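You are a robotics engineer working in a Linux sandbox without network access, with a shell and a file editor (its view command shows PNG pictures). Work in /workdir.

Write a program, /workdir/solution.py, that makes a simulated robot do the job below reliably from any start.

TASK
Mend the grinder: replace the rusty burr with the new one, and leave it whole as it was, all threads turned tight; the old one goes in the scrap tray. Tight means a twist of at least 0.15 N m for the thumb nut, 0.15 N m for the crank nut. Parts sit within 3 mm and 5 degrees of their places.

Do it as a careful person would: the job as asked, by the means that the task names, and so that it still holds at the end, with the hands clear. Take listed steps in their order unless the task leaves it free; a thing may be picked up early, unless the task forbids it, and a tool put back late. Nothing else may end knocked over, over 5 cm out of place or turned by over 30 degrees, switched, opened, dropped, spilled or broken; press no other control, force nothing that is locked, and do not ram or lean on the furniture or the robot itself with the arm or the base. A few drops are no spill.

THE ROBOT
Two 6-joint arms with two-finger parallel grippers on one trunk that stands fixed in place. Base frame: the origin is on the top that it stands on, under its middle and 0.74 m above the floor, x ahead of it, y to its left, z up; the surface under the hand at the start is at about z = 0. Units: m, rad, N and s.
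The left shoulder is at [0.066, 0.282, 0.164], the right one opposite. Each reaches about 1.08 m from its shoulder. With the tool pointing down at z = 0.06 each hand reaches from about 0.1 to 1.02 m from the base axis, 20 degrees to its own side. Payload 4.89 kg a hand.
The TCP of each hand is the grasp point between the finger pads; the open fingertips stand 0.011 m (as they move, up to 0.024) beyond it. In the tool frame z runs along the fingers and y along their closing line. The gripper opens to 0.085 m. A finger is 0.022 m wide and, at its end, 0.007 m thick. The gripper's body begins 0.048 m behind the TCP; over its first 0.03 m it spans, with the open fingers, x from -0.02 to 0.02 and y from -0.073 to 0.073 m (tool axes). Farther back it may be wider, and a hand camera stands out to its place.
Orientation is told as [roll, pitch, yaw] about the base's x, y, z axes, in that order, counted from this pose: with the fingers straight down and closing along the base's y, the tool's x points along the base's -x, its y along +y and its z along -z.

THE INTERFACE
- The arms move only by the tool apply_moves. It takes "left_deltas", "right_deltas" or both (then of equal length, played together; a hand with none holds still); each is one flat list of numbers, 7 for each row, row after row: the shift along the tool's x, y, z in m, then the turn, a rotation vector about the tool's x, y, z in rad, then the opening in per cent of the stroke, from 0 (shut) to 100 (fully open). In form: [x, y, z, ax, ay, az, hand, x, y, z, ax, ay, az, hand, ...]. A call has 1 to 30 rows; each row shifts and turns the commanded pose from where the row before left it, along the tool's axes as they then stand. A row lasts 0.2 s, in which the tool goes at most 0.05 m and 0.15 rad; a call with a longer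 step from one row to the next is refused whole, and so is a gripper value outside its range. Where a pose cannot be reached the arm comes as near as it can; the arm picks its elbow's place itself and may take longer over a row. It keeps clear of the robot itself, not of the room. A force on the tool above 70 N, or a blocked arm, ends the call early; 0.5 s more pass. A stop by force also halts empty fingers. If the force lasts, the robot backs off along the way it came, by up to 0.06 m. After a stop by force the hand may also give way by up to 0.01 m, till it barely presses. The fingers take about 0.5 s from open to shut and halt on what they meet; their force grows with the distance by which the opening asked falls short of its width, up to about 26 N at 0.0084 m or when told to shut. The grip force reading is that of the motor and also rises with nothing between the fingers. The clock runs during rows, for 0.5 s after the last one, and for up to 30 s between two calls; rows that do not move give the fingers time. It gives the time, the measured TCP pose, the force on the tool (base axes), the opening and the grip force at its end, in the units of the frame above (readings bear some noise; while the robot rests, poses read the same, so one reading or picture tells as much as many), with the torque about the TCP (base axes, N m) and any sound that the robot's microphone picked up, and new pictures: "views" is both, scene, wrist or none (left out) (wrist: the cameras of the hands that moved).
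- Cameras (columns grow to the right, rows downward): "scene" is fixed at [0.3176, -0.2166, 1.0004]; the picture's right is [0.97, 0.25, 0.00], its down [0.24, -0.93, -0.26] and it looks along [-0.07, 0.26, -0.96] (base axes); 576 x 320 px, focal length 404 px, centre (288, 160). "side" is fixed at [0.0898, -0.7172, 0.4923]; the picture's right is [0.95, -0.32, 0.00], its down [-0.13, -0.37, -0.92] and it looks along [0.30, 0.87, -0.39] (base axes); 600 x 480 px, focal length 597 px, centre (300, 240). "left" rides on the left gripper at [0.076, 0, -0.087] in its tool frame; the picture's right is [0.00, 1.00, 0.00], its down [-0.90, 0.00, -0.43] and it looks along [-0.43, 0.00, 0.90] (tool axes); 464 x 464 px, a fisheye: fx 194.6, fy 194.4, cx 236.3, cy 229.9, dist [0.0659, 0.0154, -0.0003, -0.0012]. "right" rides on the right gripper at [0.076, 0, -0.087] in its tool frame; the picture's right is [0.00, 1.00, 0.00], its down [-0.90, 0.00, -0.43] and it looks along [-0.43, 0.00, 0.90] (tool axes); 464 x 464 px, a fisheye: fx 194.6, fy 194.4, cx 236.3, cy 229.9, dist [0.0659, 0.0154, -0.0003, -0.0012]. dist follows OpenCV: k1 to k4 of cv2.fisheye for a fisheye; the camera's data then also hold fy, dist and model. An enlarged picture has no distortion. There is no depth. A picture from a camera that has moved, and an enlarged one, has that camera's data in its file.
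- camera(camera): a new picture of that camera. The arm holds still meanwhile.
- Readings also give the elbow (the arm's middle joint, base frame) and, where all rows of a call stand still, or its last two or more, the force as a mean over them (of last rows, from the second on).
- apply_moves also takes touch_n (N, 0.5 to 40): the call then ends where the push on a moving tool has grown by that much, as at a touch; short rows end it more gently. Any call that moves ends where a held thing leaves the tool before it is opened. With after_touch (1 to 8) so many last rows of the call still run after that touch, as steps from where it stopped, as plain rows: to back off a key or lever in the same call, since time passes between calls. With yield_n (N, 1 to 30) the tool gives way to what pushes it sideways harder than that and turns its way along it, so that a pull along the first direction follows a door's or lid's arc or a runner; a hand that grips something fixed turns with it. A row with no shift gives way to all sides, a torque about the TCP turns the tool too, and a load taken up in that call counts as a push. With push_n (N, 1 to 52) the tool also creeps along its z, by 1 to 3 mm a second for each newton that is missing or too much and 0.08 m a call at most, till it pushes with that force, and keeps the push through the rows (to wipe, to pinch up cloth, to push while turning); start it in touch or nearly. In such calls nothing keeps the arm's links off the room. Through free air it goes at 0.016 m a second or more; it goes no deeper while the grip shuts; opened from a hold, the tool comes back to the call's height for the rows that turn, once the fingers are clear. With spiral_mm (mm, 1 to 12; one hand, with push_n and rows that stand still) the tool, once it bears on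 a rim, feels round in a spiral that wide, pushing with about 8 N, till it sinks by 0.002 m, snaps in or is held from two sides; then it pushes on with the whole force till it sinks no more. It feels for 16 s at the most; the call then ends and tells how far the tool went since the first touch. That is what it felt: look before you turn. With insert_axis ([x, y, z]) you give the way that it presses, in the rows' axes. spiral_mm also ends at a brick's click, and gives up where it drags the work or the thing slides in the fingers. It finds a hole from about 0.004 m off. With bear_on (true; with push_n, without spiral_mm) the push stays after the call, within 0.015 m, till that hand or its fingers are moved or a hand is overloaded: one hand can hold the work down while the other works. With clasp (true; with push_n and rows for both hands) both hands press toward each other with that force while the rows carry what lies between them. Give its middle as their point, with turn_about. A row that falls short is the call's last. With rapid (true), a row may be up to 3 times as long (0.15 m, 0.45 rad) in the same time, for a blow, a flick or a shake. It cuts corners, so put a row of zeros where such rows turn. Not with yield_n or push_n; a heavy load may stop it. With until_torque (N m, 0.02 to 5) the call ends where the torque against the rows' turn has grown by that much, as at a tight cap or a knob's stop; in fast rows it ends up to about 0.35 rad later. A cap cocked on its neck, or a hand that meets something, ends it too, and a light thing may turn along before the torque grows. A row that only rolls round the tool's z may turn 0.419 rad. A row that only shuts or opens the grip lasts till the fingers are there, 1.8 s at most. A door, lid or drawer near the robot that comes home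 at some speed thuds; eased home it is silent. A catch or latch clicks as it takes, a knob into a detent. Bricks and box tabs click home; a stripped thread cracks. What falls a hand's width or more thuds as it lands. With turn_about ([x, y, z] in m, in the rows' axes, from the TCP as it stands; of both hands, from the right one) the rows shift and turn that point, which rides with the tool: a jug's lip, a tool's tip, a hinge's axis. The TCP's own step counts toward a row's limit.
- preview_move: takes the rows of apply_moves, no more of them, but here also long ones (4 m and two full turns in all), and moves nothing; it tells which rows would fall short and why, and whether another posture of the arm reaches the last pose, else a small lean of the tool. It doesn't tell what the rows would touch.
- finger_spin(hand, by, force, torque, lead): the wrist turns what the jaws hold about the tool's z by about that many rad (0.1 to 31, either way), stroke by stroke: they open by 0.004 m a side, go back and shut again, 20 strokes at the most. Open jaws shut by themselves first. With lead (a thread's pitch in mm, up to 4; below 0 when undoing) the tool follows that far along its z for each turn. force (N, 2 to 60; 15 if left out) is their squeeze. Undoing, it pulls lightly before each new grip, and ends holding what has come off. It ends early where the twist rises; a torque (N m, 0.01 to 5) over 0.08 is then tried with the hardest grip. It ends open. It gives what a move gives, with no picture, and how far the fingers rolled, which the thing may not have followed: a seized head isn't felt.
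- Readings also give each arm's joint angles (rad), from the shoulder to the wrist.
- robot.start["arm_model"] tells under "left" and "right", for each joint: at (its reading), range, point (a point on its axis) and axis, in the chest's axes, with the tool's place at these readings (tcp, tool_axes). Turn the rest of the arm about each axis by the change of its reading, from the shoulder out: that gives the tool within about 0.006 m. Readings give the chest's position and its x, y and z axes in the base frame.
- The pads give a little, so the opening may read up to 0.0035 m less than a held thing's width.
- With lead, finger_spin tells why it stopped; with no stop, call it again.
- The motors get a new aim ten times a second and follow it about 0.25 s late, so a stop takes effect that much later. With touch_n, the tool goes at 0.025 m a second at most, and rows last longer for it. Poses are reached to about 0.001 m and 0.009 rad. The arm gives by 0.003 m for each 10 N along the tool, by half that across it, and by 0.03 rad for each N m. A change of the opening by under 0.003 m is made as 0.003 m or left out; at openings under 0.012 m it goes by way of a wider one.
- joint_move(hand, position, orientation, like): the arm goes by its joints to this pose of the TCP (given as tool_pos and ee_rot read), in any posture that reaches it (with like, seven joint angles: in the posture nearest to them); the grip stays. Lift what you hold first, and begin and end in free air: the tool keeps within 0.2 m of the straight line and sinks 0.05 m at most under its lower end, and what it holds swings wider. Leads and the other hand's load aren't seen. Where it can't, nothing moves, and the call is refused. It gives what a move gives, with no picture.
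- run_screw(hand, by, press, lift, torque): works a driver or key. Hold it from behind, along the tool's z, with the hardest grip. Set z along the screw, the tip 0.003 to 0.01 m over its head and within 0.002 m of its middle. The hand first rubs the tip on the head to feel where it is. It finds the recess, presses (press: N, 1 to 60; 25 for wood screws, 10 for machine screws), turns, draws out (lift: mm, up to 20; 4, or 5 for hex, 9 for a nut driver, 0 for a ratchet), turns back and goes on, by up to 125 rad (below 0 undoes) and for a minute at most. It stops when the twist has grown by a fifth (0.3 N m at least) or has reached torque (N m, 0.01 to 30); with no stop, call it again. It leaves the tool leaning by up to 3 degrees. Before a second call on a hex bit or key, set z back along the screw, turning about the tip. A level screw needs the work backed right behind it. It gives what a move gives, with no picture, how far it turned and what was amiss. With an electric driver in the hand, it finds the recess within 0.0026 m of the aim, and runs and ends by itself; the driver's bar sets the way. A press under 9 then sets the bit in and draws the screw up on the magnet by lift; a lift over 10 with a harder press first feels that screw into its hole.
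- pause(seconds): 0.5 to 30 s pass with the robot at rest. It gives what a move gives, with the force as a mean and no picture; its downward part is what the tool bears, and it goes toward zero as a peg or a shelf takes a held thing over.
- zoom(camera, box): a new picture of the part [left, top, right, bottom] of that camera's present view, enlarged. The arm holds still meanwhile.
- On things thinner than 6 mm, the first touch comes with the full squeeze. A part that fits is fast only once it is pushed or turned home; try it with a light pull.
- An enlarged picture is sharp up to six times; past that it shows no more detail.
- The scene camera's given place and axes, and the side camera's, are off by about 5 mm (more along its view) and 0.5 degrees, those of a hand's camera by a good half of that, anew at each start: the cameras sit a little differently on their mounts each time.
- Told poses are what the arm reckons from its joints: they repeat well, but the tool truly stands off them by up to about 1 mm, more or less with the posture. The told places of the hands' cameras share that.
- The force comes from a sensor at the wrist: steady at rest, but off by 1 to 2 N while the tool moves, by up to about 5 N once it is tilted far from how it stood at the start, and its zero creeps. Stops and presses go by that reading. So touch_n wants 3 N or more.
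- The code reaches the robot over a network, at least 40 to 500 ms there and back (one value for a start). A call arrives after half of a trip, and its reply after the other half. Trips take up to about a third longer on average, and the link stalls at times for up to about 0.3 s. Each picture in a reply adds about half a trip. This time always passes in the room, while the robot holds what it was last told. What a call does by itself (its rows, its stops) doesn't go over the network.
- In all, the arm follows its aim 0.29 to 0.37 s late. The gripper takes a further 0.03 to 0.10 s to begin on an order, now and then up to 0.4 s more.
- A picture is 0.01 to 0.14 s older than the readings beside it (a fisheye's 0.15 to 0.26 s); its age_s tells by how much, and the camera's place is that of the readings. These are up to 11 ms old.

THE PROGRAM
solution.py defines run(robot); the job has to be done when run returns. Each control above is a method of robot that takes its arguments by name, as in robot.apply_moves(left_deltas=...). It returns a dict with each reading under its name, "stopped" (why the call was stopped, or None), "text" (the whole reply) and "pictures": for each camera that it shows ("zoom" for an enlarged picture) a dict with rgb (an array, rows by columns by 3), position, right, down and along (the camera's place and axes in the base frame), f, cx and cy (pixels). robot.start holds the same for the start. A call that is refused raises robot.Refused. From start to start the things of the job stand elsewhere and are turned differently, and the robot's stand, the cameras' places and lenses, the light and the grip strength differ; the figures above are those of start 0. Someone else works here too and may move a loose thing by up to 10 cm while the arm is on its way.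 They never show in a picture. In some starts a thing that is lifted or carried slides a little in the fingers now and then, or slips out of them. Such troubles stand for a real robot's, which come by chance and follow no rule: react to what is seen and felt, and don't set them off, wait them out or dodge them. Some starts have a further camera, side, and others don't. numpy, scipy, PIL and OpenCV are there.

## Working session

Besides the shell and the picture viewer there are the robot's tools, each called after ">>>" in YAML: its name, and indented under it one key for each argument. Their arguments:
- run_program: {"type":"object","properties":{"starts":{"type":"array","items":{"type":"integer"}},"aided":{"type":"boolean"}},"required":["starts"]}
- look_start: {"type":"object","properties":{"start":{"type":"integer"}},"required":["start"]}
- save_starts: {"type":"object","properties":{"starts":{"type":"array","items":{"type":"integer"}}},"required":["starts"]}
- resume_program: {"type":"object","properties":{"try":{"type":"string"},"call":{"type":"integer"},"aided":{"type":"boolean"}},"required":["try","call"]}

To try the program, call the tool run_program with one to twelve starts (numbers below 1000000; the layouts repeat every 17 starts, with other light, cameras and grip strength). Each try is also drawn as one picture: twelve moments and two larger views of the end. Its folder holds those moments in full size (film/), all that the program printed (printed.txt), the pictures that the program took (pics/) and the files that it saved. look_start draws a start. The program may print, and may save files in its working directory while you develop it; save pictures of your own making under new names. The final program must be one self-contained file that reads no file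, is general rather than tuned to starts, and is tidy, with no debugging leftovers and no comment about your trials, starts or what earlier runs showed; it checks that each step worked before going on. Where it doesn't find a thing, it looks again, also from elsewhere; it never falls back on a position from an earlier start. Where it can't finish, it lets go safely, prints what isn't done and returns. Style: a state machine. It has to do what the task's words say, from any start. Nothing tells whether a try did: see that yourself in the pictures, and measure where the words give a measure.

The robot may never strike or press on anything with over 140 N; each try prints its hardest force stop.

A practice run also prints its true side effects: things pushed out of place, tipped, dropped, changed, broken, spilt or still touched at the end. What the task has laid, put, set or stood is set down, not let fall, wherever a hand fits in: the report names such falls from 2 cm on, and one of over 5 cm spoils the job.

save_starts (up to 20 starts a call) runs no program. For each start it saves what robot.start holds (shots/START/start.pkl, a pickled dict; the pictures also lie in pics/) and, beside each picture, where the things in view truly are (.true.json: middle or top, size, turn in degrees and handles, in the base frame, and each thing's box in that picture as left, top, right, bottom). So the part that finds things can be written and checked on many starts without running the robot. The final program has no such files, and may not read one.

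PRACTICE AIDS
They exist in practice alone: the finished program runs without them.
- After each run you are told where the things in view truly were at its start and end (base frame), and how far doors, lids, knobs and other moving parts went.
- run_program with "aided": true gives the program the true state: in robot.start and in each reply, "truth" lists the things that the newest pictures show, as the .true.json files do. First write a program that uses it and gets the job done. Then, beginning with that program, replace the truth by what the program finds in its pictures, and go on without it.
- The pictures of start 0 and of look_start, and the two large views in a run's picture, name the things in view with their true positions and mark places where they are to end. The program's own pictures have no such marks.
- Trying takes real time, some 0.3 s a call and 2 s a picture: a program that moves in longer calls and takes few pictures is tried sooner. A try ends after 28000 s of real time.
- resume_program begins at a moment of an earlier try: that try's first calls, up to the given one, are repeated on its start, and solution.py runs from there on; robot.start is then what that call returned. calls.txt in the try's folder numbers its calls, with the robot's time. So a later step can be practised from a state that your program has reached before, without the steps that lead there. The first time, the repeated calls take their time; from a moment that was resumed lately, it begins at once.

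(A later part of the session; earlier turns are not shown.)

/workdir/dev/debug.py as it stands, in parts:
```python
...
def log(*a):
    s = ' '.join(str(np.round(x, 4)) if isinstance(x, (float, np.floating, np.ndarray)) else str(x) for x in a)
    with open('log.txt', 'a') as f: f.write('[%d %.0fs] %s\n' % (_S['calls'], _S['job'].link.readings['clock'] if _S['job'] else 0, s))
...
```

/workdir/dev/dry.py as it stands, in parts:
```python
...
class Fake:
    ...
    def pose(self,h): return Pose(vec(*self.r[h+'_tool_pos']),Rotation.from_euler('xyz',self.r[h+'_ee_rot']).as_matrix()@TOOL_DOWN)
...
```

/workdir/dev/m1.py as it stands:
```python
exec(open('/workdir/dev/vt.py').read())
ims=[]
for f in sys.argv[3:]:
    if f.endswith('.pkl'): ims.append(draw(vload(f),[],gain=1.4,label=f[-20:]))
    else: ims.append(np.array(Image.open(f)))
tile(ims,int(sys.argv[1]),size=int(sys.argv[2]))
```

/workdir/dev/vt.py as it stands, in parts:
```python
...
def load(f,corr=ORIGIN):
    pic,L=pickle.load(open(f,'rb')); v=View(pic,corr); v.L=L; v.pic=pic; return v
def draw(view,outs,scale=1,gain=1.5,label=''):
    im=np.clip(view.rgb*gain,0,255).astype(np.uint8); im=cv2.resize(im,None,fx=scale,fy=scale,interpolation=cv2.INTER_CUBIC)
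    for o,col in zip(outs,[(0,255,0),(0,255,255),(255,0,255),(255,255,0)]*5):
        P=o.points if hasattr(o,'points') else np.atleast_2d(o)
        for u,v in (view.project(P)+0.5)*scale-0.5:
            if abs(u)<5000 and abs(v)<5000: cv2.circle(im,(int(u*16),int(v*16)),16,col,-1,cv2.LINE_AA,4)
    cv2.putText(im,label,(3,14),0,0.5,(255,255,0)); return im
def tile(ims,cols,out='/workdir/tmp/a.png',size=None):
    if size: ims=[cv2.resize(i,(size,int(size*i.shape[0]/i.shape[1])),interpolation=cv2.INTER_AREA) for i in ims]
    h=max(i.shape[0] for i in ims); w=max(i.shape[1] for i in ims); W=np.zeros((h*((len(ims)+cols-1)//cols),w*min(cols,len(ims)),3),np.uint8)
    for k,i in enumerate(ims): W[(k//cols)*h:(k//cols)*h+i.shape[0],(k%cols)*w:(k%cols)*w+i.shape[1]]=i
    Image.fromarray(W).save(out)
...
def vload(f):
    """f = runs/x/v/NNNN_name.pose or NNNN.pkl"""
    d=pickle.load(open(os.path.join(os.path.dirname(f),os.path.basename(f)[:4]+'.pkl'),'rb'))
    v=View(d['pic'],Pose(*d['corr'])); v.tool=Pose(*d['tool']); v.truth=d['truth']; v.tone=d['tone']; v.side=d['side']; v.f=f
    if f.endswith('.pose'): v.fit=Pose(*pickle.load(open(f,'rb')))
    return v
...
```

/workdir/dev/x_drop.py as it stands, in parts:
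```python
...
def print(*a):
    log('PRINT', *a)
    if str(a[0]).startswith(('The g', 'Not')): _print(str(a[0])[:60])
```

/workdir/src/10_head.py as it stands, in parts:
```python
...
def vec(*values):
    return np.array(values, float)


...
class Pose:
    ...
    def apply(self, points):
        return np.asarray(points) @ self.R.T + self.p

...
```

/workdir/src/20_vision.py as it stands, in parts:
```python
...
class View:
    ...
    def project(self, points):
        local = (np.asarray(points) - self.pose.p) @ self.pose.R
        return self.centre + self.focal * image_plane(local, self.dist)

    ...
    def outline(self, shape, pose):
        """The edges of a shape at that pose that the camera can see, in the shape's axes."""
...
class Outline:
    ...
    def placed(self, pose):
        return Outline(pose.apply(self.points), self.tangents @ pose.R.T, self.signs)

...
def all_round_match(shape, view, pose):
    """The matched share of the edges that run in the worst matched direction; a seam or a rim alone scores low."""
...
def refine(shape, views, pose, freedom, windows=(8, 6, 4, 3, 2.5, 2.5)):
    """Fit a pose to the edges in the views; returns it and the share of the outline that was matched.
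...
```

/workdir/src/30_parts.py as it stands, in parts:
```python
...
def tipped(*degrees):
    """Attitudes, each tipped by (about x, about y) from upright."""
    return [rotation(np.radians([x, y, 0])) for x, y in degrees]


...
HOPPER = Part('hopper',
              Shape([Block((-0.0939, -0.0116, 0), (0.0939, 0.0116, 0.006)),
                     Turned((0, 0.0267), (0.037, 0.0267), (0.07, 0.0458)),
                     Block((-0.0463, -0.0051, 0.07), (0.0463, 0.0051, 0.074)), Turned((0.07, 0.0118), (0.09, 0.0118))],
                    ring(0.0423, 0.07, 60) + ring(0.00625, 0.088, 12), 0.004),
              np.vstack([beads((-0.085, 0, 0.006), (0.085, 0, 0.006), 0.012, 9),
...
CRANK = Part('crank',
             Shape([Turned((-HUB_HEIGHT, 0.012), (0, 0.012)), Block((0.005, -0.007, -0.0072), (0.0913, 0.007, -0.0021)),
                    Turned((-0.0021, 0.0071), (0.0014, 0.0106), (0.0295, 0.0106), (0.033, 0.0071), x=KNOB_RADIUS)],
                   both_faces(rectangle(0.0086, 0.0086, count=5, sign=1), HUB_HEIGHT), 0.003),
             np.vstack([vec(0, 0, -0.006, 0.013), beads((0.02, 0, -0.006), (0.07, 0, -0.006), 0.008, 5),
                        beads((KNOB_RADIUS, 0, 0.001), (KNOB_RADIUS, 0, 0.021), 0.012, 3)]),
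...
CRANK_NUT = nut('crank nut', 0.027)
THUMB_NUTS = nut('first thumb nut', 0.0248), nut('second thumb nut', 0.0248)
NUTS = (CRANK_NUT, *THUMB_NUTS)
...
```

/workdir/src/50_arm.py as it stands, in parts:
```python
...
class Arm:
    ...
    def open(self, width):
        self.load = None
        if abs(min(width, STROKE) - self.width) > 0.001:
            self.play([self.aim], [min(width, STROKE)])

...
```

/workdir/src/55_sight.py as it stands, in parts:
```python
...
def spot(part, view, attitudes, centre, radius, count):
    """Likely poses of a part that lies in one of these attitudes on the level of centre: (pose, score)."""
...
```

View /workdir/tmp/a.png

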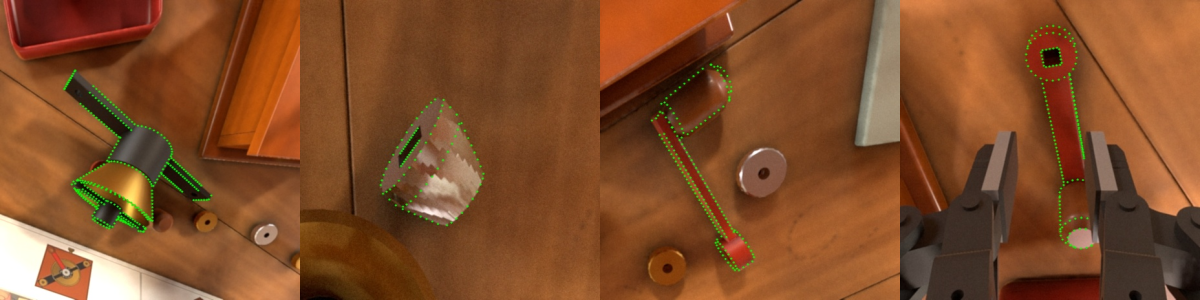

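```bash
cd /workdir && sed -n '/^\[1257 /,$p' runs/029_start42/log.txt | grep -vE 'suspects.*\[\]|RECOVER| box m=' | awk '/suspects/ && !/ 0\.[6-9][0-9]\x27/ {next} {print}' | cut -c1-175 | sed 's/second thumb nut/N/' | head -90
```

```text
[1257 2195s] DROP N [0.2295 0.1388 0.2575]
[1258 2197s]    STOP/SOUND stopped in row 5 (left hand): the held thing left the tool; the comman []
[1260 2200s] PRINT FIT_THUMB_NUT: the N is not in the left fingers
[1266 2210s] ===== 24 SEARCH N
[1275 2225s] resolve N m=0.51 [325.4 174.3   8.6] yaw -0.3 tilt 3.4  | T [0.286, 0.092, 0.101] 0.0 0
[1317 2324s] resolve N m=0.41 [374.   36.    5.7] yaw -53.9 tilt 5.9  | T [0.286, 0.092, 0.101] 0.0 0
[1323 2335s] resolve N m=0.33 [199.8  66.3  98.8] yaw -0.0 tilt 176.3  | T [0.286, 0.092, 0.101] 0.0 0
[1329 2344s] resolve N m=0.39 [569.  111.9  42.5] yaw -96.6 tilt 104.4  | T [0.286, 0.092, 0.101] 0.0 0
[1335 2355s] resolve N m=0.33 [339.1 -42.   22.3] yaw -0.1 tilt 173.0  | T [0.286, 0.092, 0.101] 0.0 0
[1341 2364s] resolve N m=0.30 [560.9 121.4  32.6] yaw 74.2 tilt 96.1  | T [0.286, 0.092, 0.101] 0.0 0
[1397 2499s] resolve N m=0.24 [480.1 104.7  37.4] yaw 84.1 tilt 96.0  | T [0.286, 0.092, 0.101] 0.0 0
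[1403 2510s] resolve N m=0.24 [129.2  25.   93. ] yaw 0.0 tilt 176.6  | T [0.286, 0.092, 0.101] 0.0 0
[1410 2526s] resolve N m=0.33 [ 335.4 -153.7   14. ] yaw -122.1 tilt 78.2  | T [0.286, 0.092, 0.101] 0.0 0
[1411 2530s]    STOP/SOUND stopped in row 10 (right hand): the force on the tool passed its limit ['stops so far: 1, the hardest at 70 N']
[1411 2530s] PRINT SEARCH: the right arm was stopped in row 10 (right hand): the force on the tool passed its limit at 70 N (the readings are from after the stop); the command
[1417 2542s] ===== 26 SEARCH N
[1420 2547s] suspects [0.3244 0.2507] ['[0.326 0.175 0.019] 0.62']
[1426 2558s] resolve N m=0.49 [325.6 174.4   9.4] yaw 0.1 tilt 3.2  | T [0.286, 0.092, 0.101] 0.0 0
[1468 2655s] resolve N m=0.39 [374.3  35.7   5.7] yaw -120.2 tilt 2.3  | T [0.286, 0.092, 0.101] 0.0 0
[1474 2666s] resolve N m=0.34 [569.1 119.7  35.6] yaw 4.6 tilt 98.7  | T [0.286, 0.092, 0.101] 0.0 0
[1480 2675s] resolve N m=0.37 [338.7 -42.7  32.2] yaw -3.7 tilt 176.4  | T [0.286, 0.092, 0.101] 0.0 0
[1486 2685s] resolve N m=0.35 [198.   69.5 106.2] yaw 39.6 tilt 76.1  | T [0.286, 0.092, 0.101] 0.0 0
[1492 2694s] resolve N m=0.50 [571.4 111.3  25. ] yaw -97.7 tilt 94.1  | T [0.286, 0.092, 0.101] 0.0 0
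[1547 2821s] resolve N m=0.26 [ 330.  -151.5   26.3] yaw -122.7 tilt 74.4  | T [0.286, 0.092, 0.101] 0.0 0
[1551 2830s]    STOP/SOUND stopped in row 5 (right hand): the force on the tool passed its limit  ['stops so far: 2, the hardest at 70 N']
[1551 2830s] PRINT SEARCH: the right arm was stopped in row 5 (right hand): the force on the tool passed its limit at 70 N (the readings are from after the stop); the commande
[1557 2843s] ===== 28 SEARCH N
[1560 2848s] suspects [0.3244 0.2507] ['[0.326 0.174 0.019] 0.63']
[1566 2858s] resolve N m=0.48 [325.5 174.2   9. ] yaw 0.2 tilt 3.1  | T [0.286, 0.092, 0.101] 0.0 0
[1584 2894s] resolve N m=0.45 [195.  149.8  -3.8] yaw 158.9 tilt 88.7  | T [0.286, 0.092, 0.101] 0.0 0
[1593 2914s] suspects [0.56 0.2 ] ['[0.553 0.136 0.012] 0.71', '[0.558 0.133 0.009] 0.46']
[1614 2964s] resolve N m=0.23 [550.5 146.1  29.5] yaw 80.2 tilt 103.4  | T [0.286, 0.092, 0.101] 0.0 0
[1620 2973s] resolve N m=0.46 [373.9  35.9   5.6] yaw 27.1 tilt 6.9  | T [0.286, 0.092, 0.101] 0.0 0
[1626 2983s] resolve N m=0.28 [163.1 151.2  80.2] yaw 39.1 tilt 57.3  | T [0.286, 0.092, 0.101] 0.0 0
[1632 2992s] resolve N m=0.29 [181.3 150.5  75.6] yaw -21.8 tilt 86.7  | T [0.286, 0.092, 0.101] 0.0 0
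[1638 3001s] resolve N m=0.31 [205.1  70.3  99.1] yaw 30.6 tilt 62.6  | T [0.286, 0.092, 0.101] 0.0 0
[1693 3130s] resolve N m=0.21 [ 296.7 -205.8   18.2] yaw -121.3 tilt 81.4  | T [0.286, 0.092, 0.101] 0.0 0
[1700 3148s] resolve N m=0.33 [483.3 113.4  10.2] yaw 78.1 tilt 72.2  | T [0.286, 0.092, 0.101] 0.0 0
[1707 3167s] resolve N m=0.11 [ 519.6 -187.    22.1] yaw -95.9 tilt 118.2  | T [0.286, 0.092, 0.101] 0.0 0
[1713 3175s] resolve N m=0.22 [ 273.4 -228.6   22.4] yaw -0.3 tilt 8.6  | T [0.286, 0.092, 0.101] 0.0 0
[1719 3186s] resolve N m=0.40 [ -2.7 -41.8  36.8] yaw -2.4 tilt 101.9  | T [0.286, 0.092, 0.101] 0.0 0
[1719 3186s] ===== 29 FIT_THUMB_NUT N
[1726 3204s] screw of the N m=0.64 [133.8  27.7 106. ] yaw -0.0 tilt 0.0  
[1730 3211s] REJECT N m=0.36 [373.   35.9   7.4] yaw 0.2 tilt 6.1 d=[-1.1 -0.1 -0.4] | T [0.286, 0.092, 0.101] 0.0 0
[1730 3211s] PRINT FIT_THUMB_NUT: the N is not seen where it should be
[1734 3217s] ===== 31 SEARCH N
[1740 3226s] resolve N m=0.37 [374.3  36.    4.9] yaw -0.1 tilt 6.2  | T [0.286, 0.092, 0.101] 0.0 0
[1740 3226s] ===== 32 FIT_THUMB_NUT N
[1746 3240s] screw of the N m=0.67 [133.8  27.7 106. ] yaw -0.0 tilt 0.0  
[1750 3247s] N m=0.41 [374.4  35.8   5.6] yaw -0.5 tilt 3.1 d=[ 0.3  0.2 -2.1] | T [0.286, 0.092, 0.101] 0.0 0
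[1770 3272s] held N m=0.45 [133.7  27.1 134.7] yaw 19.4 tilt 1.4 d=[-0.9 -1.1 -1.6] | T [0.286, 0.092, 0.101] 0.0 0
[1779 3284s]   lower -> -2.5 mm
[1780 3285s]    STOP/SOUND  ['heard: thud', 'stops so far: 2, the hardest at 70 N']
[1781 3287s] PRINT FIT_THUMB_NUT: the N is not in the left fingers
[1786 3295s] ===== 34 SEARCH N
[1792 3303s] resolve N m=0.33 [118.6  26.   87. ] yaw -67.5 tilt 87.6 d=[-21.4  -3.8 -24.1] | T [0.286, 0.092, 0.101] 0.0 0
[1801 3319s] resolve N m=0.34 [95.2 88.9 13.9] yaw -65.2 tilt 15.1 d=[-40.   62.1 -90.8] | T [0.286, 0.092, 0.101] 0.0 0
[1807 3328s] resolve N m=0.34 [207.   80.4 131.8] yaw -0.1 tilt 178.0 d=[73.7 53.3 13.4] | T [0.286, 0.092, 0.101] 0.0 0
[1827 3375s] resolve N m=0.44 [159.1 149.5  74.3] yaw 67.9 tilt 85.0 d=[ 32.  119.8 -36.5] | T [0.286, 0.092, 0.101] 0.0 0
[1833 3384s] resolve N m=0.33 [98.5  0.2 10.3] yaw 13.3 tilt 62.4 d=[-33.6 -32.9 -97.9] | T [0.286, 0.092, 0.101] 0.0 0
[1839 3395s] resolve N m=0.37 [208.6  49.4 123.5] yaw 175.0 tilt 80.0 d=[75.7 29.2 13.2] | T [0.286, 0.092, 0.101] 0.0 0
[1845 3403s] resolve N m=0.36 [218.5  44.5 129.2] yaw 25.7 tilt 104.5 d=[87.9 11.3 16. ] | T [0.286, 0.092, 0.101] 0.0 0
[1851 3413s] resolve N m=0.34 [200.4  65.8 115.5] yaw -133.3 tilt 104.4 d=[61.9 43.4  2.3] | T [0.286, 0.092, 0.101] 0.0 0
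[1888 3506s] resolve N m=0.32 [229.7 -38.4  78.4] yaw 162.6 tilt 105.9 d=[ 98.2 -59.1 -35. ] | T [0.286, 0.092, 0.101] 0.0 0
[1894 3515s] resolve N m=0.32 [ 290.2 -210.4   19.1] yaw 57.9 tilt 92.9 d=[ 162.6 -241.2  -92.7] | T [0.286, 0.092, 0.101] 0.0 0
[1959 3682s] resolve N m=0.37 [546.6 143.2  10.7] yaw -98.2 tilt 87.6 d=[ 406.2  117.1 -100.4] | T [0.286, 0.092, 0.101] 0.0 0
[1965 3690s] resolve N m=0.26 [557.3  98.6   0.5] yaw -12.4 tilt 88.8 d=[ 422.3   64.7 -110.8] | T [0.286, 0.092, 0.101] 0.0 0
[1971 3699s] resolve N m=0.09 [565.9 123.6  41.4] yaw 0.2 tilt 168.9 d=[431.   96.5 -76.9] | T [0.286, 0.092, 0.101] 0.0 0
[1978 3718s] resolve N m=0.07 [ 515.9 -203.1    6.5] yaw -2.7 tilt 175.8 d=[ 382.2 -230.6 -111.9] | T [0.286, 0.092, 0.101] 0.0 0
[1985 3736s] resolve N m=0.49 [491.8 124.7  18.8] yaw 66.1 tilt 79.4 d=[364.6  94.9 -91.4] | T [0.286, 0.092, 0.101] 0.0 0
[1985 3736s] ===== 35 STAND_UP N
[1985 3736s] ===== 36 UNDO_THUMB_NUT first thumb nut
[1992 3750s] first thumb nut m=0.85 [285.5  91.4 101.2] yaw 0.0 tilt 0.0 d=[-1.2 -1.5 -0.1] | T [0.286, 0.092, 0.101] 0.0 0
[2077 3914s]   comes_free True
[2083 3925s] held first thumb nut m=0.70 [374.7  99.4  23.9] yaw 89.4 tilt 1.2 d=[ 0.4 -0.2 -0.8] | T [0.375, 0.1, 0.025] -154.0 1
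[2091 3936s]   lower -> -0.6 mm
[2095 3939s] first thumb nut m=0.80 [374.6 100.7   6.9] yaw 89.4 tilt 0.6 d=[-0.5  0.8 -0.1] | T [0.375, 0.101, 0.007] -154.0 0
[2095 3939s] ===== 37 LIFT_OFF hopper
[2102 3950s] hopper m=0.83 [209.1  59.4 133.3] yaw 23.1 tilt 0.3 d=[ 0.3 -0.2  0.1] | T [0.21, 0.06, 0.133] 23.0 0
[2124 3984s] held hopper m=0.84 [298.3 249.7  62.7] yaw 23.0 tilt 0.5 d=[-0.1 -0.4 -0.4] | T [0.299, 0.25, 0.062] 23.0 0
[2132 3995s]    STOP/SOUND stopped in row 9 (left hand): the force on the tool changed by as much ['stops so far: 2, the hardest at 70 N']
[2132 3995s]   lower -> 0.2 mm
[2136 3999s] hopper m=0.83 [300.2 250.5  45.5] yaw 23.4 tilt 0.2 d=[0.3 0.6 0.5] | T [0.301, 0.251, 0.045] 23.0 0
[2136 3999s] ===== 38 SEARCH N
[2142 4008s] resolve N m=0.29 [141.6  20.4 103.8] yaw -28.5 tilt 104.2 d=[-70.8 -41.9 -22.6] | T [0.375, 0.101, 0.007] -154.0 0
[2151 4024s] resolve N m=0.30 [211.8  55.5  92.3] yaw -49.0 tilt 34.9 d=[ -0.9  -2.7 -26.6] | T [0.375, 0.101, 0.007] -154.0 0
[2160 4043s] suspects [0.24 0.2 ] ['[0.298 0.249 0.095] 0.62', '[0.321 0.259 0.009] 0.44']
[2171 4071s] resolve N m=0.52 [300.  250.8  84.5] yaw 0.2 tilt 10.0 d=[ 91.5 193.4 -33.2] | T [0.375, 0.101, 0.007] -154.0 0
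[2177 4081s] resolve N m=0.34 [99.   2.  24.8] yaw 21.8 tilt 46.8 d=[-108.5  -59.2  -95.1] | T [0.375, 0.101, 0.007] -154.0 0
[2183 4094s] resolve N m=0.40 [93.7 88.  12.5] yaw 104.9 tilt 60.0 d=[-109.7   33.6 -108.7] | T [0.375, 0.101, 0.007] -154.0 0
```

```bash
cd /workdir && grep -E 'suspects \[ ?0.24 +0.52\]' runs/029_start42/log.txt | cut -c1-170; cat src/25_solids.py; grep -n "def all_round_match" -A16 src/20_vision.py
```

```text
[810 1446s] suspects [0.24 0.52] []
[1311 2311s] suspects [0.24 0.52] []
[1462 2642s] suspects [0.24 0.52] []
[1608 2950s] suspects [0.24 0.52] []
[1931 3617s] suspects [0.24 0.52] []


# ---------------------------------------------------------------- solid shapes and their visible edges

EDGE_SPACING = 0.002
SIGHT_STEPS = 0.0006 * 1.3 ** np.arange(20)


def edge(a, b, spacing):
    return line(a, b, max(2, round(math.dist(a, b) / spacing)))


def joined(outlines):
    return sum(outlines[1:], outlines[0])


class Turned:
    """A solid of revolution about an upright axis at x; its profile is (z, radius) from the bottom up."""

    def __init__(self, *profile, x=0.0):
        self.z, self.radii = np.array(profile).T
        self.x = x

    def holds(self, points):
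        radius = np.interp(points[..., 2], self.z, self.radii) - 0.0002
        return ((np.hypot(points[..., 0] - self.x, points[..., 1]) < radius)
                & (points[..., 2] > self.z[0] + 0.0001) & (points[..., 2] < self.z[-1] - 0.0001))

    def edges(self, eye, spacing):
        edges = [ring(radius, z, round(TURN * radius / spacing), x=self.x) for z, radius in zip(self.z, self.radii)]
        axis = vec(self.x, 0, 0)
        for z, top, radius, top_radius in zip(self.z, self.z[1:], self.radii, self.radii[1:]):
            reach = (radius + (top_radius - radius) * (eye[2] - z) / (top - z)) / flat_distance(eye, axis)
            if abs(reach) < 1 and top - z > 0.002:
                for side in (1, -1):
                    out = heading(bearing(eye - axis) + side * math.acos(reach))
                    edges.append(edge(axis + radius * out + UP * z, axis + top_radius * out + UP * top, spacing))
        return joined(edges)


class Block:
    def __init__(self, low, high):
        self.low, self.high = vec(*low), vec(*high)

    def holds(self, points):
        return ((points > self.low + 0.0002) & (points < self.high - 0.0002)).all(-1)

    def between(self, points, eye):
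        """Whether it cuts the line of sight from the eye to each point."""
        ends = (np.stack([self.low, self.high])[:, None] - eye) / (points - eye + 1e-12)
        return ends.min(0).max(1) < np.minimum(ends.max(0).min(1), 1.0)

    def edges(self, eye, spacing):
        corners = itertools.product(*zip(self.low, self.high))
        return joined([edge(a, b, spacing) for a, b in itertools.combinations(corners, 2)
                       if np.count_nonzero(np.subtract(a, b)) == 1])


class Shape:
    """Solids, and the edges of the holes in their faces; roughness is how far the real edges stray from them."""

    def __init__(self, solids, holes, spacing=EDGE_SPACING, roughness=0.0):
        self.solids, self.holes, self.spacing, self.roughness = solids, holes, spacing, roughness
        self.points = joined([solid.edges(heading(turn), spacing) for solid in solids for turn in range(3)]).points

    def seen_from(self, eye):
        """The edges that an eye at that point sees."""
        holes = [self.holes] if abs(unit(eye)[2]) > 0.3 else []
        outline = joined(holes + [solid.edges(eye, self.spacing) for solid in self.solids])
        toward = eye - outline.points
        toward /= np.linalg.norm(toward, axis=1, keepdims=True)
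        rays = outline.points[:, None] + SIGHT_STEPS[:, None] * toward[:, None]
        hidden = np.any([solid.holds(rays).any(1) for solid in self.solids], axis=0)
        return outline.only(~hidden & (np.abs((toward * outline.tangents).sum(1)) < 0.9))
190:def all_round_match(shape, view, pose):
191-    """The matched share of the edges that run in the worst matched direction; a seam or a rim alone scores low."""
192-    outline, tolerance = view.outline(shape, pose).placed(pose), edge_tolerance(shape, view, pose)
193-    normals, found, weights = nearest_edges(outline, view, max(2.5, round(4 * tolerance) / 2))
194-    weights = weights * (np.abs(((view.project(outline.points) - found) * normals).sum(1)) < tolerance)
195-    matched = np.linalg.pinv(normals.T @ normals) @ (normals.T * weights) @ normals
196-    return float(np.linalg.eigvals(matched).real.min())
197-
198-
199-def refine(shape, views, pose, freedom, windows=(8, 6, 4, 3, 2.5, 2.5)):
200-    """Fit a pose to the edges in the views; returns it and the share of the outline that was matched.
201-
202-    freedom says how far the pose is expected to be off: along, then about, its own three axes.
203-    """
204-    freedom = np.array(freedom, float)
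205-    change = np.zeros(6)
206-
```

```bash
cd /workdir && python3 dev/m1.py 3 400 runs/029_start42/v/{1311,1608,1931}.pkl; python3 - <<'E'
exec(open('/workdir/dev/vt.py').read())
for n in (1311,1608,1931):
    v=vload(f'runs/029_start42/v/{n}.pkl'); print(v.pose.p,[(t['name'],t['centre'],t['tilt']) for t in v.truth if 'nut' in t['name']], v.rgb.shape)
E
```

```text
[0.2348 0.5235 0.3267] [('thumb nut', [0.209, 0.579, 0.013], 90), ('thumb nut', [0.286, 0.092, 0.101], 0), ('crank nut', [0.326, 0.174, 0.007], 0)] (464, 464, 3)
[0.2348 0.523  0.3262] [('thumb nut', [0.209, 0.579, 0.013], 90), ('thumb nut', [0.286, 0.092, 0.101], 0), ('crank nut', [0.326, 0.174, 0.007], 0)] (464, 464, 3)
[0.2331 0.5164 0.3284] [('thumb nut', [0.209, 0.579, 0.013], 90), ('thumb nut', [0.286, 0.092, 0.101], 0), ('crank nut', [0.326, 0.174, 0.007], 0)] (464, 464, 3)
```

View /workdir/tmp/a.png

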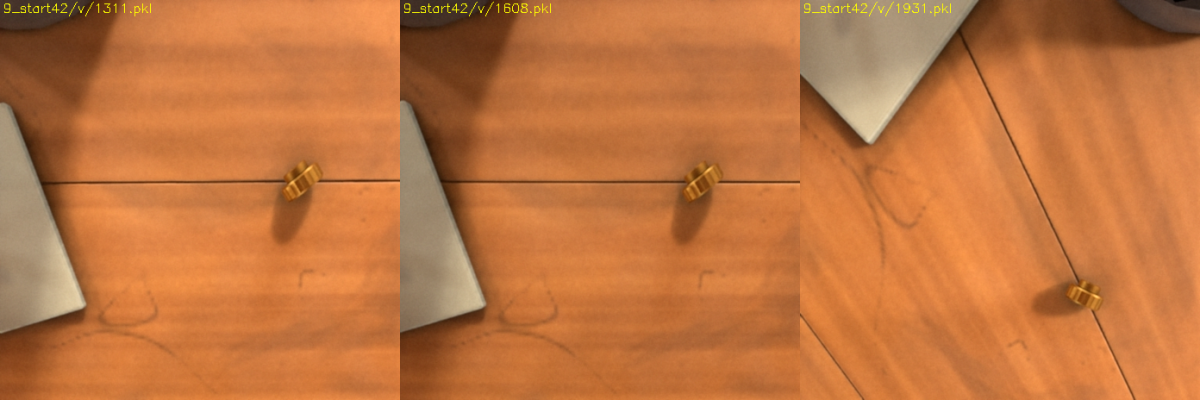

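```bash
cd /workdir && sed -n 118,229p src/20_vision.py; python3 - <<'E'
exec(open('/workdir/dev/vt.py').read())
part=THUMB_NUTS[0]; ims=[]
for n in (1311,1608,1931):
    v=vload(f'runs/029_start42/v/{n}.pkl')
    S=spot(part,v,part.rests+tipped((25,0)),vec(.24,.52,0),.096,6)
    for p,s in S[:4]:
        q,m=refine(part.shape,[v],p,(0.002,0.002,0.002,0.08,0.08,0.08)); print(n,p.apply(part.middle),round(p.tilt,2),'%.2f %.2f %.2f'%(s,m,all_round_match(part.shape,v,q)))
        im=draw(v,[v.outline(part.shape,q).placed(q)],4,1.2); u,w=(v.project(vec(.209,.579,.013))*4).astype(int); ims.append(im[w-130:w+130,u-130:u+130])
tile(ims,4)
E
```

```text
def edge_strength(slope, sign):
    """How strong an edge is, from the slope of the three colours across it."""
    size = np.sqrt((slope ** 2).mean(-1))
    return np.where(sign == 0, size, np.maximum(sign * slope.mean(-1), 0))


def search(outline, view, centre, radius, yaws=(0.0,), cell=0.0005, count=1, layer=0.001):
    """The best places of an upright thing within radius of centre: a list of (pose, score)."""
    span = max(1, round(radius / cell))
    reach = span + int(np.hypot(*outline.points[:, :2].T).max() / cell) + 2
    pixel = np.linalg.norm(view.project(centre + vec(cell, 0, 0)) - view.project(centre))
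    tones = cv2.GaussianBlur(view.tones, (0, 0), max(0.6 * pixel, 0.3))
    heights = np.round(outline.points[:, 2] / layer) * layer
    directions = np.arange(24) * TURN / 24
    slopes, maps = {}, {}
    for z in set(heights):
        image, valid = view.top_down(tones, centre, centre[2] + z, reach, cell)
        slopes[z] = [slope * valid[..., None] for slope in np.gradient(image, axis=(0, 1))]

    def response(z, direction, sign):
        key = z, direction if sign else direction % 12, sign
        if key not in maps:
            (dx, dy), (c, s, _) = slopes[z], heading(directions[direction])
            across = edge_strength(s * dx - c * dy, sign)
            along = edge_strength(c * dx + s * dy, 0)
            maps[key] = (np.maximum(across - 0.5 * along, 0) / (across + 0.03)).astype(np.float32)
        return maps[key]

    scores = np.zeros((len(yaws), 2 * span + 1, 2 * span + 1), np.float32)
    for total, yaw in zip(scores, yaws):
        turned = outline.placed(Pose.upright([0, 0, 0], yaw))
        for point, tangent, sign, z in zip(turned.points, turned.tangents, turned.signs, heights):
            i, j = np.round(point[:2] / cell).astype(int) + reach - span
            direction = round(bearing(tangent) / TURN * 24) % 24
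            total += response(z, direction, sign)[i:i + 2 * span + 1, j:j + 2 * span + 1]
    best, best_yaw = scores.max(0) / len(heights), scores.argmax(0)
    found = []
    for _ in range(count):
        i, j = np.unravel_index(best.argmax(), best.shape)
        place = centre + vec(i - span, j - span, 0) * cell
        found.append((Pose.upright(place, yaws[best_yaw[i, j]]), float(best[i, j])))
        best[max(i - 12, 0):i + 13, max(j - 12, 0):j + 13] = 0
    return found


def nearest_edges(outline, view, window):
    """For each point of a placed outline: its normal in the picture, the edge found along it, a weight."""
    pixels = view.project(outline.points)
    along = view.project(outline.points + 1e-4 * outline.tangents) - pixels
    along /= np.maximum(np.linalg.norm(along, axis=1, keepdims=True), 1e-9)
    normals = np.column_stack([-along[:, 1], along[:, 0]])
    offsets = np.arange(-window - 1, window + 1.01, 0.5)
    profile = np.mean([sample(view.tones, (pixels + side * along)[:, None] + offsets[:, None] * normals[:, None])
                       for side in (-2, 0, 2)], axis=0)
    strength = edge_strength(profile[:, 2:] - profile[:, :-2], outline.signs[:, None])
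    before, here, after = strength[:, :-2], strength[:, 1:-1], strength[:, 2:]
    offsets = offsets[2:-2]
    merit = np.where((here >= before) & (here > after), here / (here + 0.05), 0)
    merit *= np.exp(-(offsets / window) ** 2)
    rows, peak = np.arange(len(pixels)), merit.argmax(1)
    before, here, after = before[rows, peak], here[rows, peak], after[rows, peak]
    shift = offsets[peak] + 0.25 * np.clip((after - before) / np.maximum(2 * here - before - after, 1e-6), -1, 1)
    weights = here ** 2 / (here ** 2 + 0.015 ** 2) * (merit[rows, peak] > 0) * view.inside(pixels)
    return normals, pixels + shift[:, None] * normals, weights


def edge_tolerance(shape, view, pose):
    """By how many pixels a seen edge may miss the shape's."""
    return max(1.2, shape.roughness * view.focal.mean() / math.dist(view.pose.p, pose.p))


def all_round_match(shape, view, pose):
    """The matched share of the edges that run in the worst matched direction; a seam or a rim alone scores low."""
    outline, tolerance = view.outline(shape, pose).placed(pose), edge_tolerance(shape, view, pose)
    normals, found, weights = nearest_edges(outline, view, max(2.5, round(4 * tolerance) / 2))
    weights = weights * (np.abs(((view.project(outline.points) - found) * normals).sum(1)) < tolerance)
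    matched = np.linalg.pinv(normals.T @ normals) @ (normals.T * weights) @ normals
    return float(np.linalg.eigvals(matched).real.min())


def refine(shape, views, pose, freedom, windows=(8, 6, 4, 3, 2.5, 2.5)):
    """Fit a pose to the edges in the views; returns it and the share of the outline that was matched.

    freedom says how far the pose is expected to be off: along, then about, its own three axes.
    """
    freedom = np.array(freedom, float)
    change = np.zeros(6)

    def moved(scaled):
        step = scaled * freedom
        return pose @ Pose(step[:3], rotation(step[3:]))

    def misfit(scaled, edges):
        trial = moved(scaled)
        return np.concatenate([((view.project(trial.apply(outline.points)) - found) * normals).sum(1)
                               for view, outline, (normals, found, _) in zip(views, outlines, edges)])

    outlines = [view.outline(shape, pose) for view in views]
    tolerance = edge_tolerance(shape, views[0], pose)
    for window in np.maximum(windows, round(4 * tolerance) / 2):
        edges = [nearest_edges(outline.placed(moved(change)), view, window) for view, outline in zip(views, outlines)]
        weights = np.concatenate([weight for _, _, weight in edges])
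        errors = misfit(change, edges)
        slopes = np.column_stack([(misfit(change + 0.01 * d, edges) - errors) / 0.01 for d in np.eye(6)])
        step = np.zeros(6)
        for _ in range(4):
            trust = 0.25 * weights / (1 + ((errors + slopes @ step) / (0.3 * window)) ** 2)
            step = -np.linalg.solve(slopes.T @ (trust[:, None] * slopes) + np.eye(6),
                                    slopes.T @ (trust * errors) + change)
        change = change + step
    return moved(change), float(np.mean(weights * (np.abs(misfit(change, edges)) < tolerance)))
1311 [0.2888 0.428  0.0124] 1.57 0.59 0.56 0.39
1311 [0.2    0.424  0.0124] 1.57 0.53 0.38 0.38
1311 [0.2256 0.4312 0.0124] 1.57 0.51 0.40 0.27
1311 [0.2144 0.4272 0.0124] 1.57 0.49 0.35 0.24
1608 [0.2888 0.428  0.0124] 1.57 0.59 0.48 0.22
1608 [0.2232 0.4344 0.0124] 1.57 0.52 0.47 0.25
1608 [0.2    0.424  0.0124] 1.57 0.51 0.40 0.36
1608 [0.2128 0.4272 0.0124] 1.57 0.48 0.38 0.32
1931 [0.2888 0.428  0.0124] 1.57 0.58 0.44 0.35
1931 [0.224  0.4352 0.0124] 1.57 0.51 0.30 0.27
1931 [0.2384 0.4336 0.0124] 1.57 0.48 0.28 0.30
1931 [0.212  0.4272 0.0124] 1.57 0.47 0.39 0.32
```

View /workdir/tmp/a.png

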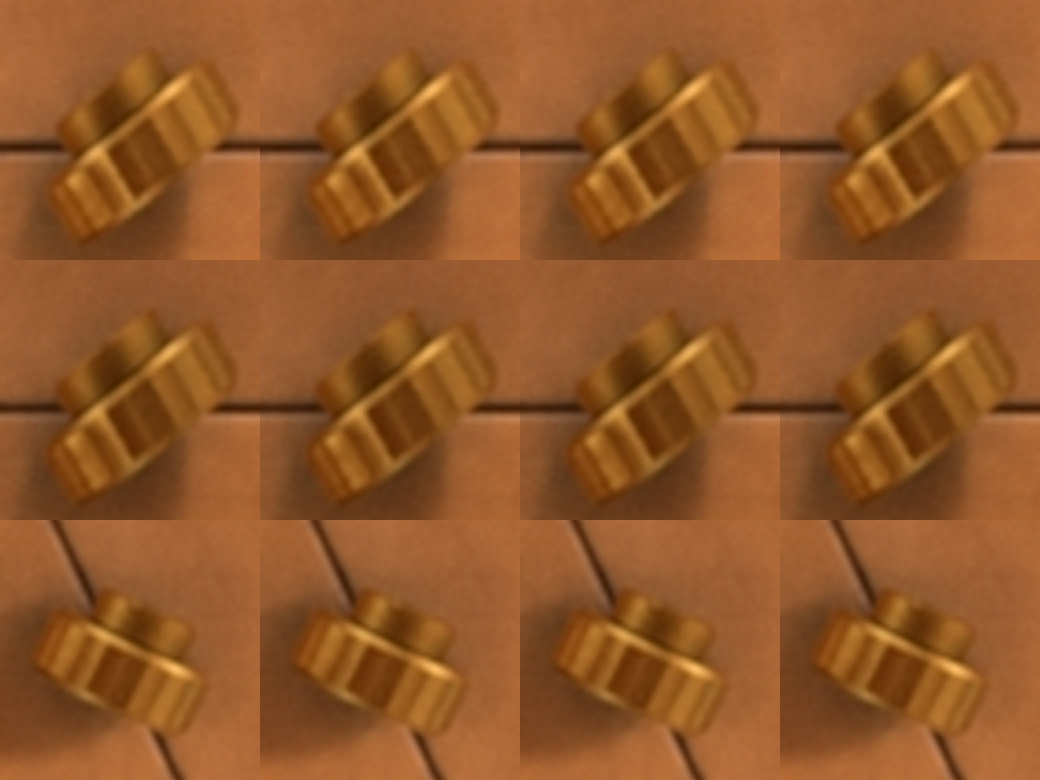

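```bash
cd /workdir && cat dev/t26.py | cut -c1-260; cat > dev/t31.py <<'E'
# collect hunt views (camera ~.32 high) in which a fallen part is truly visible
exec(open('/workdir/dev/vt.py').read())
import re
N={'thumb nut':THUMB_NUTS[0],'crank nut':CRANK_NUT,'burr':NEW_BURR,'rusty burr':OLD_BURR,'grinder crank':CRANK,'grinder hopper':HOPPER}
cases={}
for d in sorted(glob.glob('runs/02*_start*')):
    if not os.path.exists(d+'/log.txt'): continue
    for l in open(d+'/log.txt'):
        m=re.match(r'\[(\d+) \d+s\] suspects \[ *(\S+) +(\S+?) *\]',l)
        if not m: continue
        f='%s/v/%04d.pkl'%(d,int(m[1])); c=vec(float(m[2]),float(m[3]),0)
        if not os.path.exists(f): continue
        tr=pickle.load(open(f,'rb'))['truth']
        for t in tr or []:
            if t['name'] in N and 'centre' in t and np.abs((vec(*t['centre'])-c)[:2]).max()<.085 and t['centre'][2]<(.06 if 'hopper' in t['name'] else .03):
                cases.setdefault((d,t['name'],round(t['centre'][0],2),round(t['centre'][1],2)),(f,c,t))
C=list(cases.values()); pickle.dump(C,open('dev/hunt_cases.pkl','wb'))
import collections; print(len(C),collections.Counter((t['name'],int(round(t['tilt']/45))) for _,_,t in C))
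E
python3 dev/t31.py
```

```text
exec(open('/workdir/dev/vt.py').read())
import time,re,ast
from scipy.linalg import eigh
P={'crank':CRANK,'hopper':HOPPER,'crank nut':CRANK_NUT,'first thumb nut':THUMB_NUTS[0],'new burr':NEW_BURR,'rusty burr':OLD_BURR}
D=[]
for f in sorted(glob.glob('runs/019_start*/log.txt')):
    for l in open(f):
        m=re.search(r"DROP (.*?) \[.*?\] (\{.*\}) (\[.*\])",l)
        if m and m[1] in P:
            T=ast.literal_eval(m[2]); ks=ast.literal_eval(m[3]); D.append((f'{f[:-8]}/v/{ks[1]:04d}.pkl',P[m[1]],T['centre'],T['tilt'],T['foot_top_z'][0],.15))
N=THUMB_NUTS[0]
for f,p,c,t,z in (('2/v/0308',N,(.398,.137,.108),24,.1),('2/v/0323',N,(.398,.137,.108),24,.1),('2/v/0670',N,(.21,.183,.013),0,0),('18/v/1134',CRANK_NUT,(.329,.101,.007),180,0),('12/v/0718',N,(.122,-.164,.013),90,0),('12/v/0622',N,(.115,-.066,.007),180,0),('6/v
    D.append((f'runs/023_start{f}.pkl',p,c,t,z,.1))
def least(shape,v,p):
    o=v.outline(shape,p).placed(p); tol=max(1.2,shape.roughness*v.focal.mean()/np.linalg.norm(v.pose.p-p.p))
    n,found,w=nearest_edges(o,v,max(2.5,round(4*tol)/2)); w=w*(np.abs(((v.project(o.points)-found)*n).sum(1))<tol)
    a=np.arctan2(n[:,1],n[:,0]); d=np.arange(6)*math.pi/6; k=np.abs(np.cos(a[None]-d[:,None]))**6
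    return eigh((n.T*w)@n,n.T@n,eigvals_only=True)[0], ((k*w).sum(1)/k.sum(1)).min()
for f,part,c,tilt,z0,R in D[int(sys.argv[1])::2]:
    v=vload(f); c=vec(*c)
    if not v.inside(v.project(c),15): continue
    F=[x for lev in {0,.088 if z0>.06 else 0} for x in spot(part,v,part.rests,at_height(c+vec(.03,.02,0),lev),R,6)]
    G=[refine(part.shape,[v],p,(.002,.002,.002,.08,.08,.08)) for p,s in F]; G=[(p,m,*least(part.shape,v,p)) for p,m in G]
    others=[vec(*t['centre']) for t in (v.truth or []) if 'centre' in t and ('nut' in t['name'] or 'burr' in t['name']) and flat_distance(t['centre'],c)>.01]
    def px(a,b): return np.linalg.norm(v.project(a)-v.project(b))/v.focal[0]*.3
    def rep(L):
        h=[s for p,s in L if px(p.apply(part.middle),c)<.012]; m=[s for p,s in L if px(p.apply(part.middle),c)>.03 and all(px(p.apply(part.middle),o)>.02 for o in others)]
        return '%.2f/%.2f%s'%(max(h+[0]),max(m+[0]),' ' if max(h+[0])>max(m+[0]) else '!')
    print(f[5:-4],'%-10s tilt %3d z0 %.2f'%(part.name[:10],tilt,z0),*[rep([(g[0],g[i]) for g in G]) for i in (1,2,3)],flush=True)
107 Counter({('burr', 0): 34, ('thumb nut', 0): 15, ('burr', 1): 11, ('grinder crank', 0): 11, ('grinder hopper', 0): 11, ('crank nut', 0): 7, ('rusty burr', 0): 5, ('grinder hopper', 2): 4, ('thumb nut', 2): 2, ('burr', 2): 2, ('crank nut', 4): 1, ('crank nut', 2): 1, ('rusty burr', 2): 1, ('grinder crank', 2): 1, ('grinder crank', 3): 1})
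```

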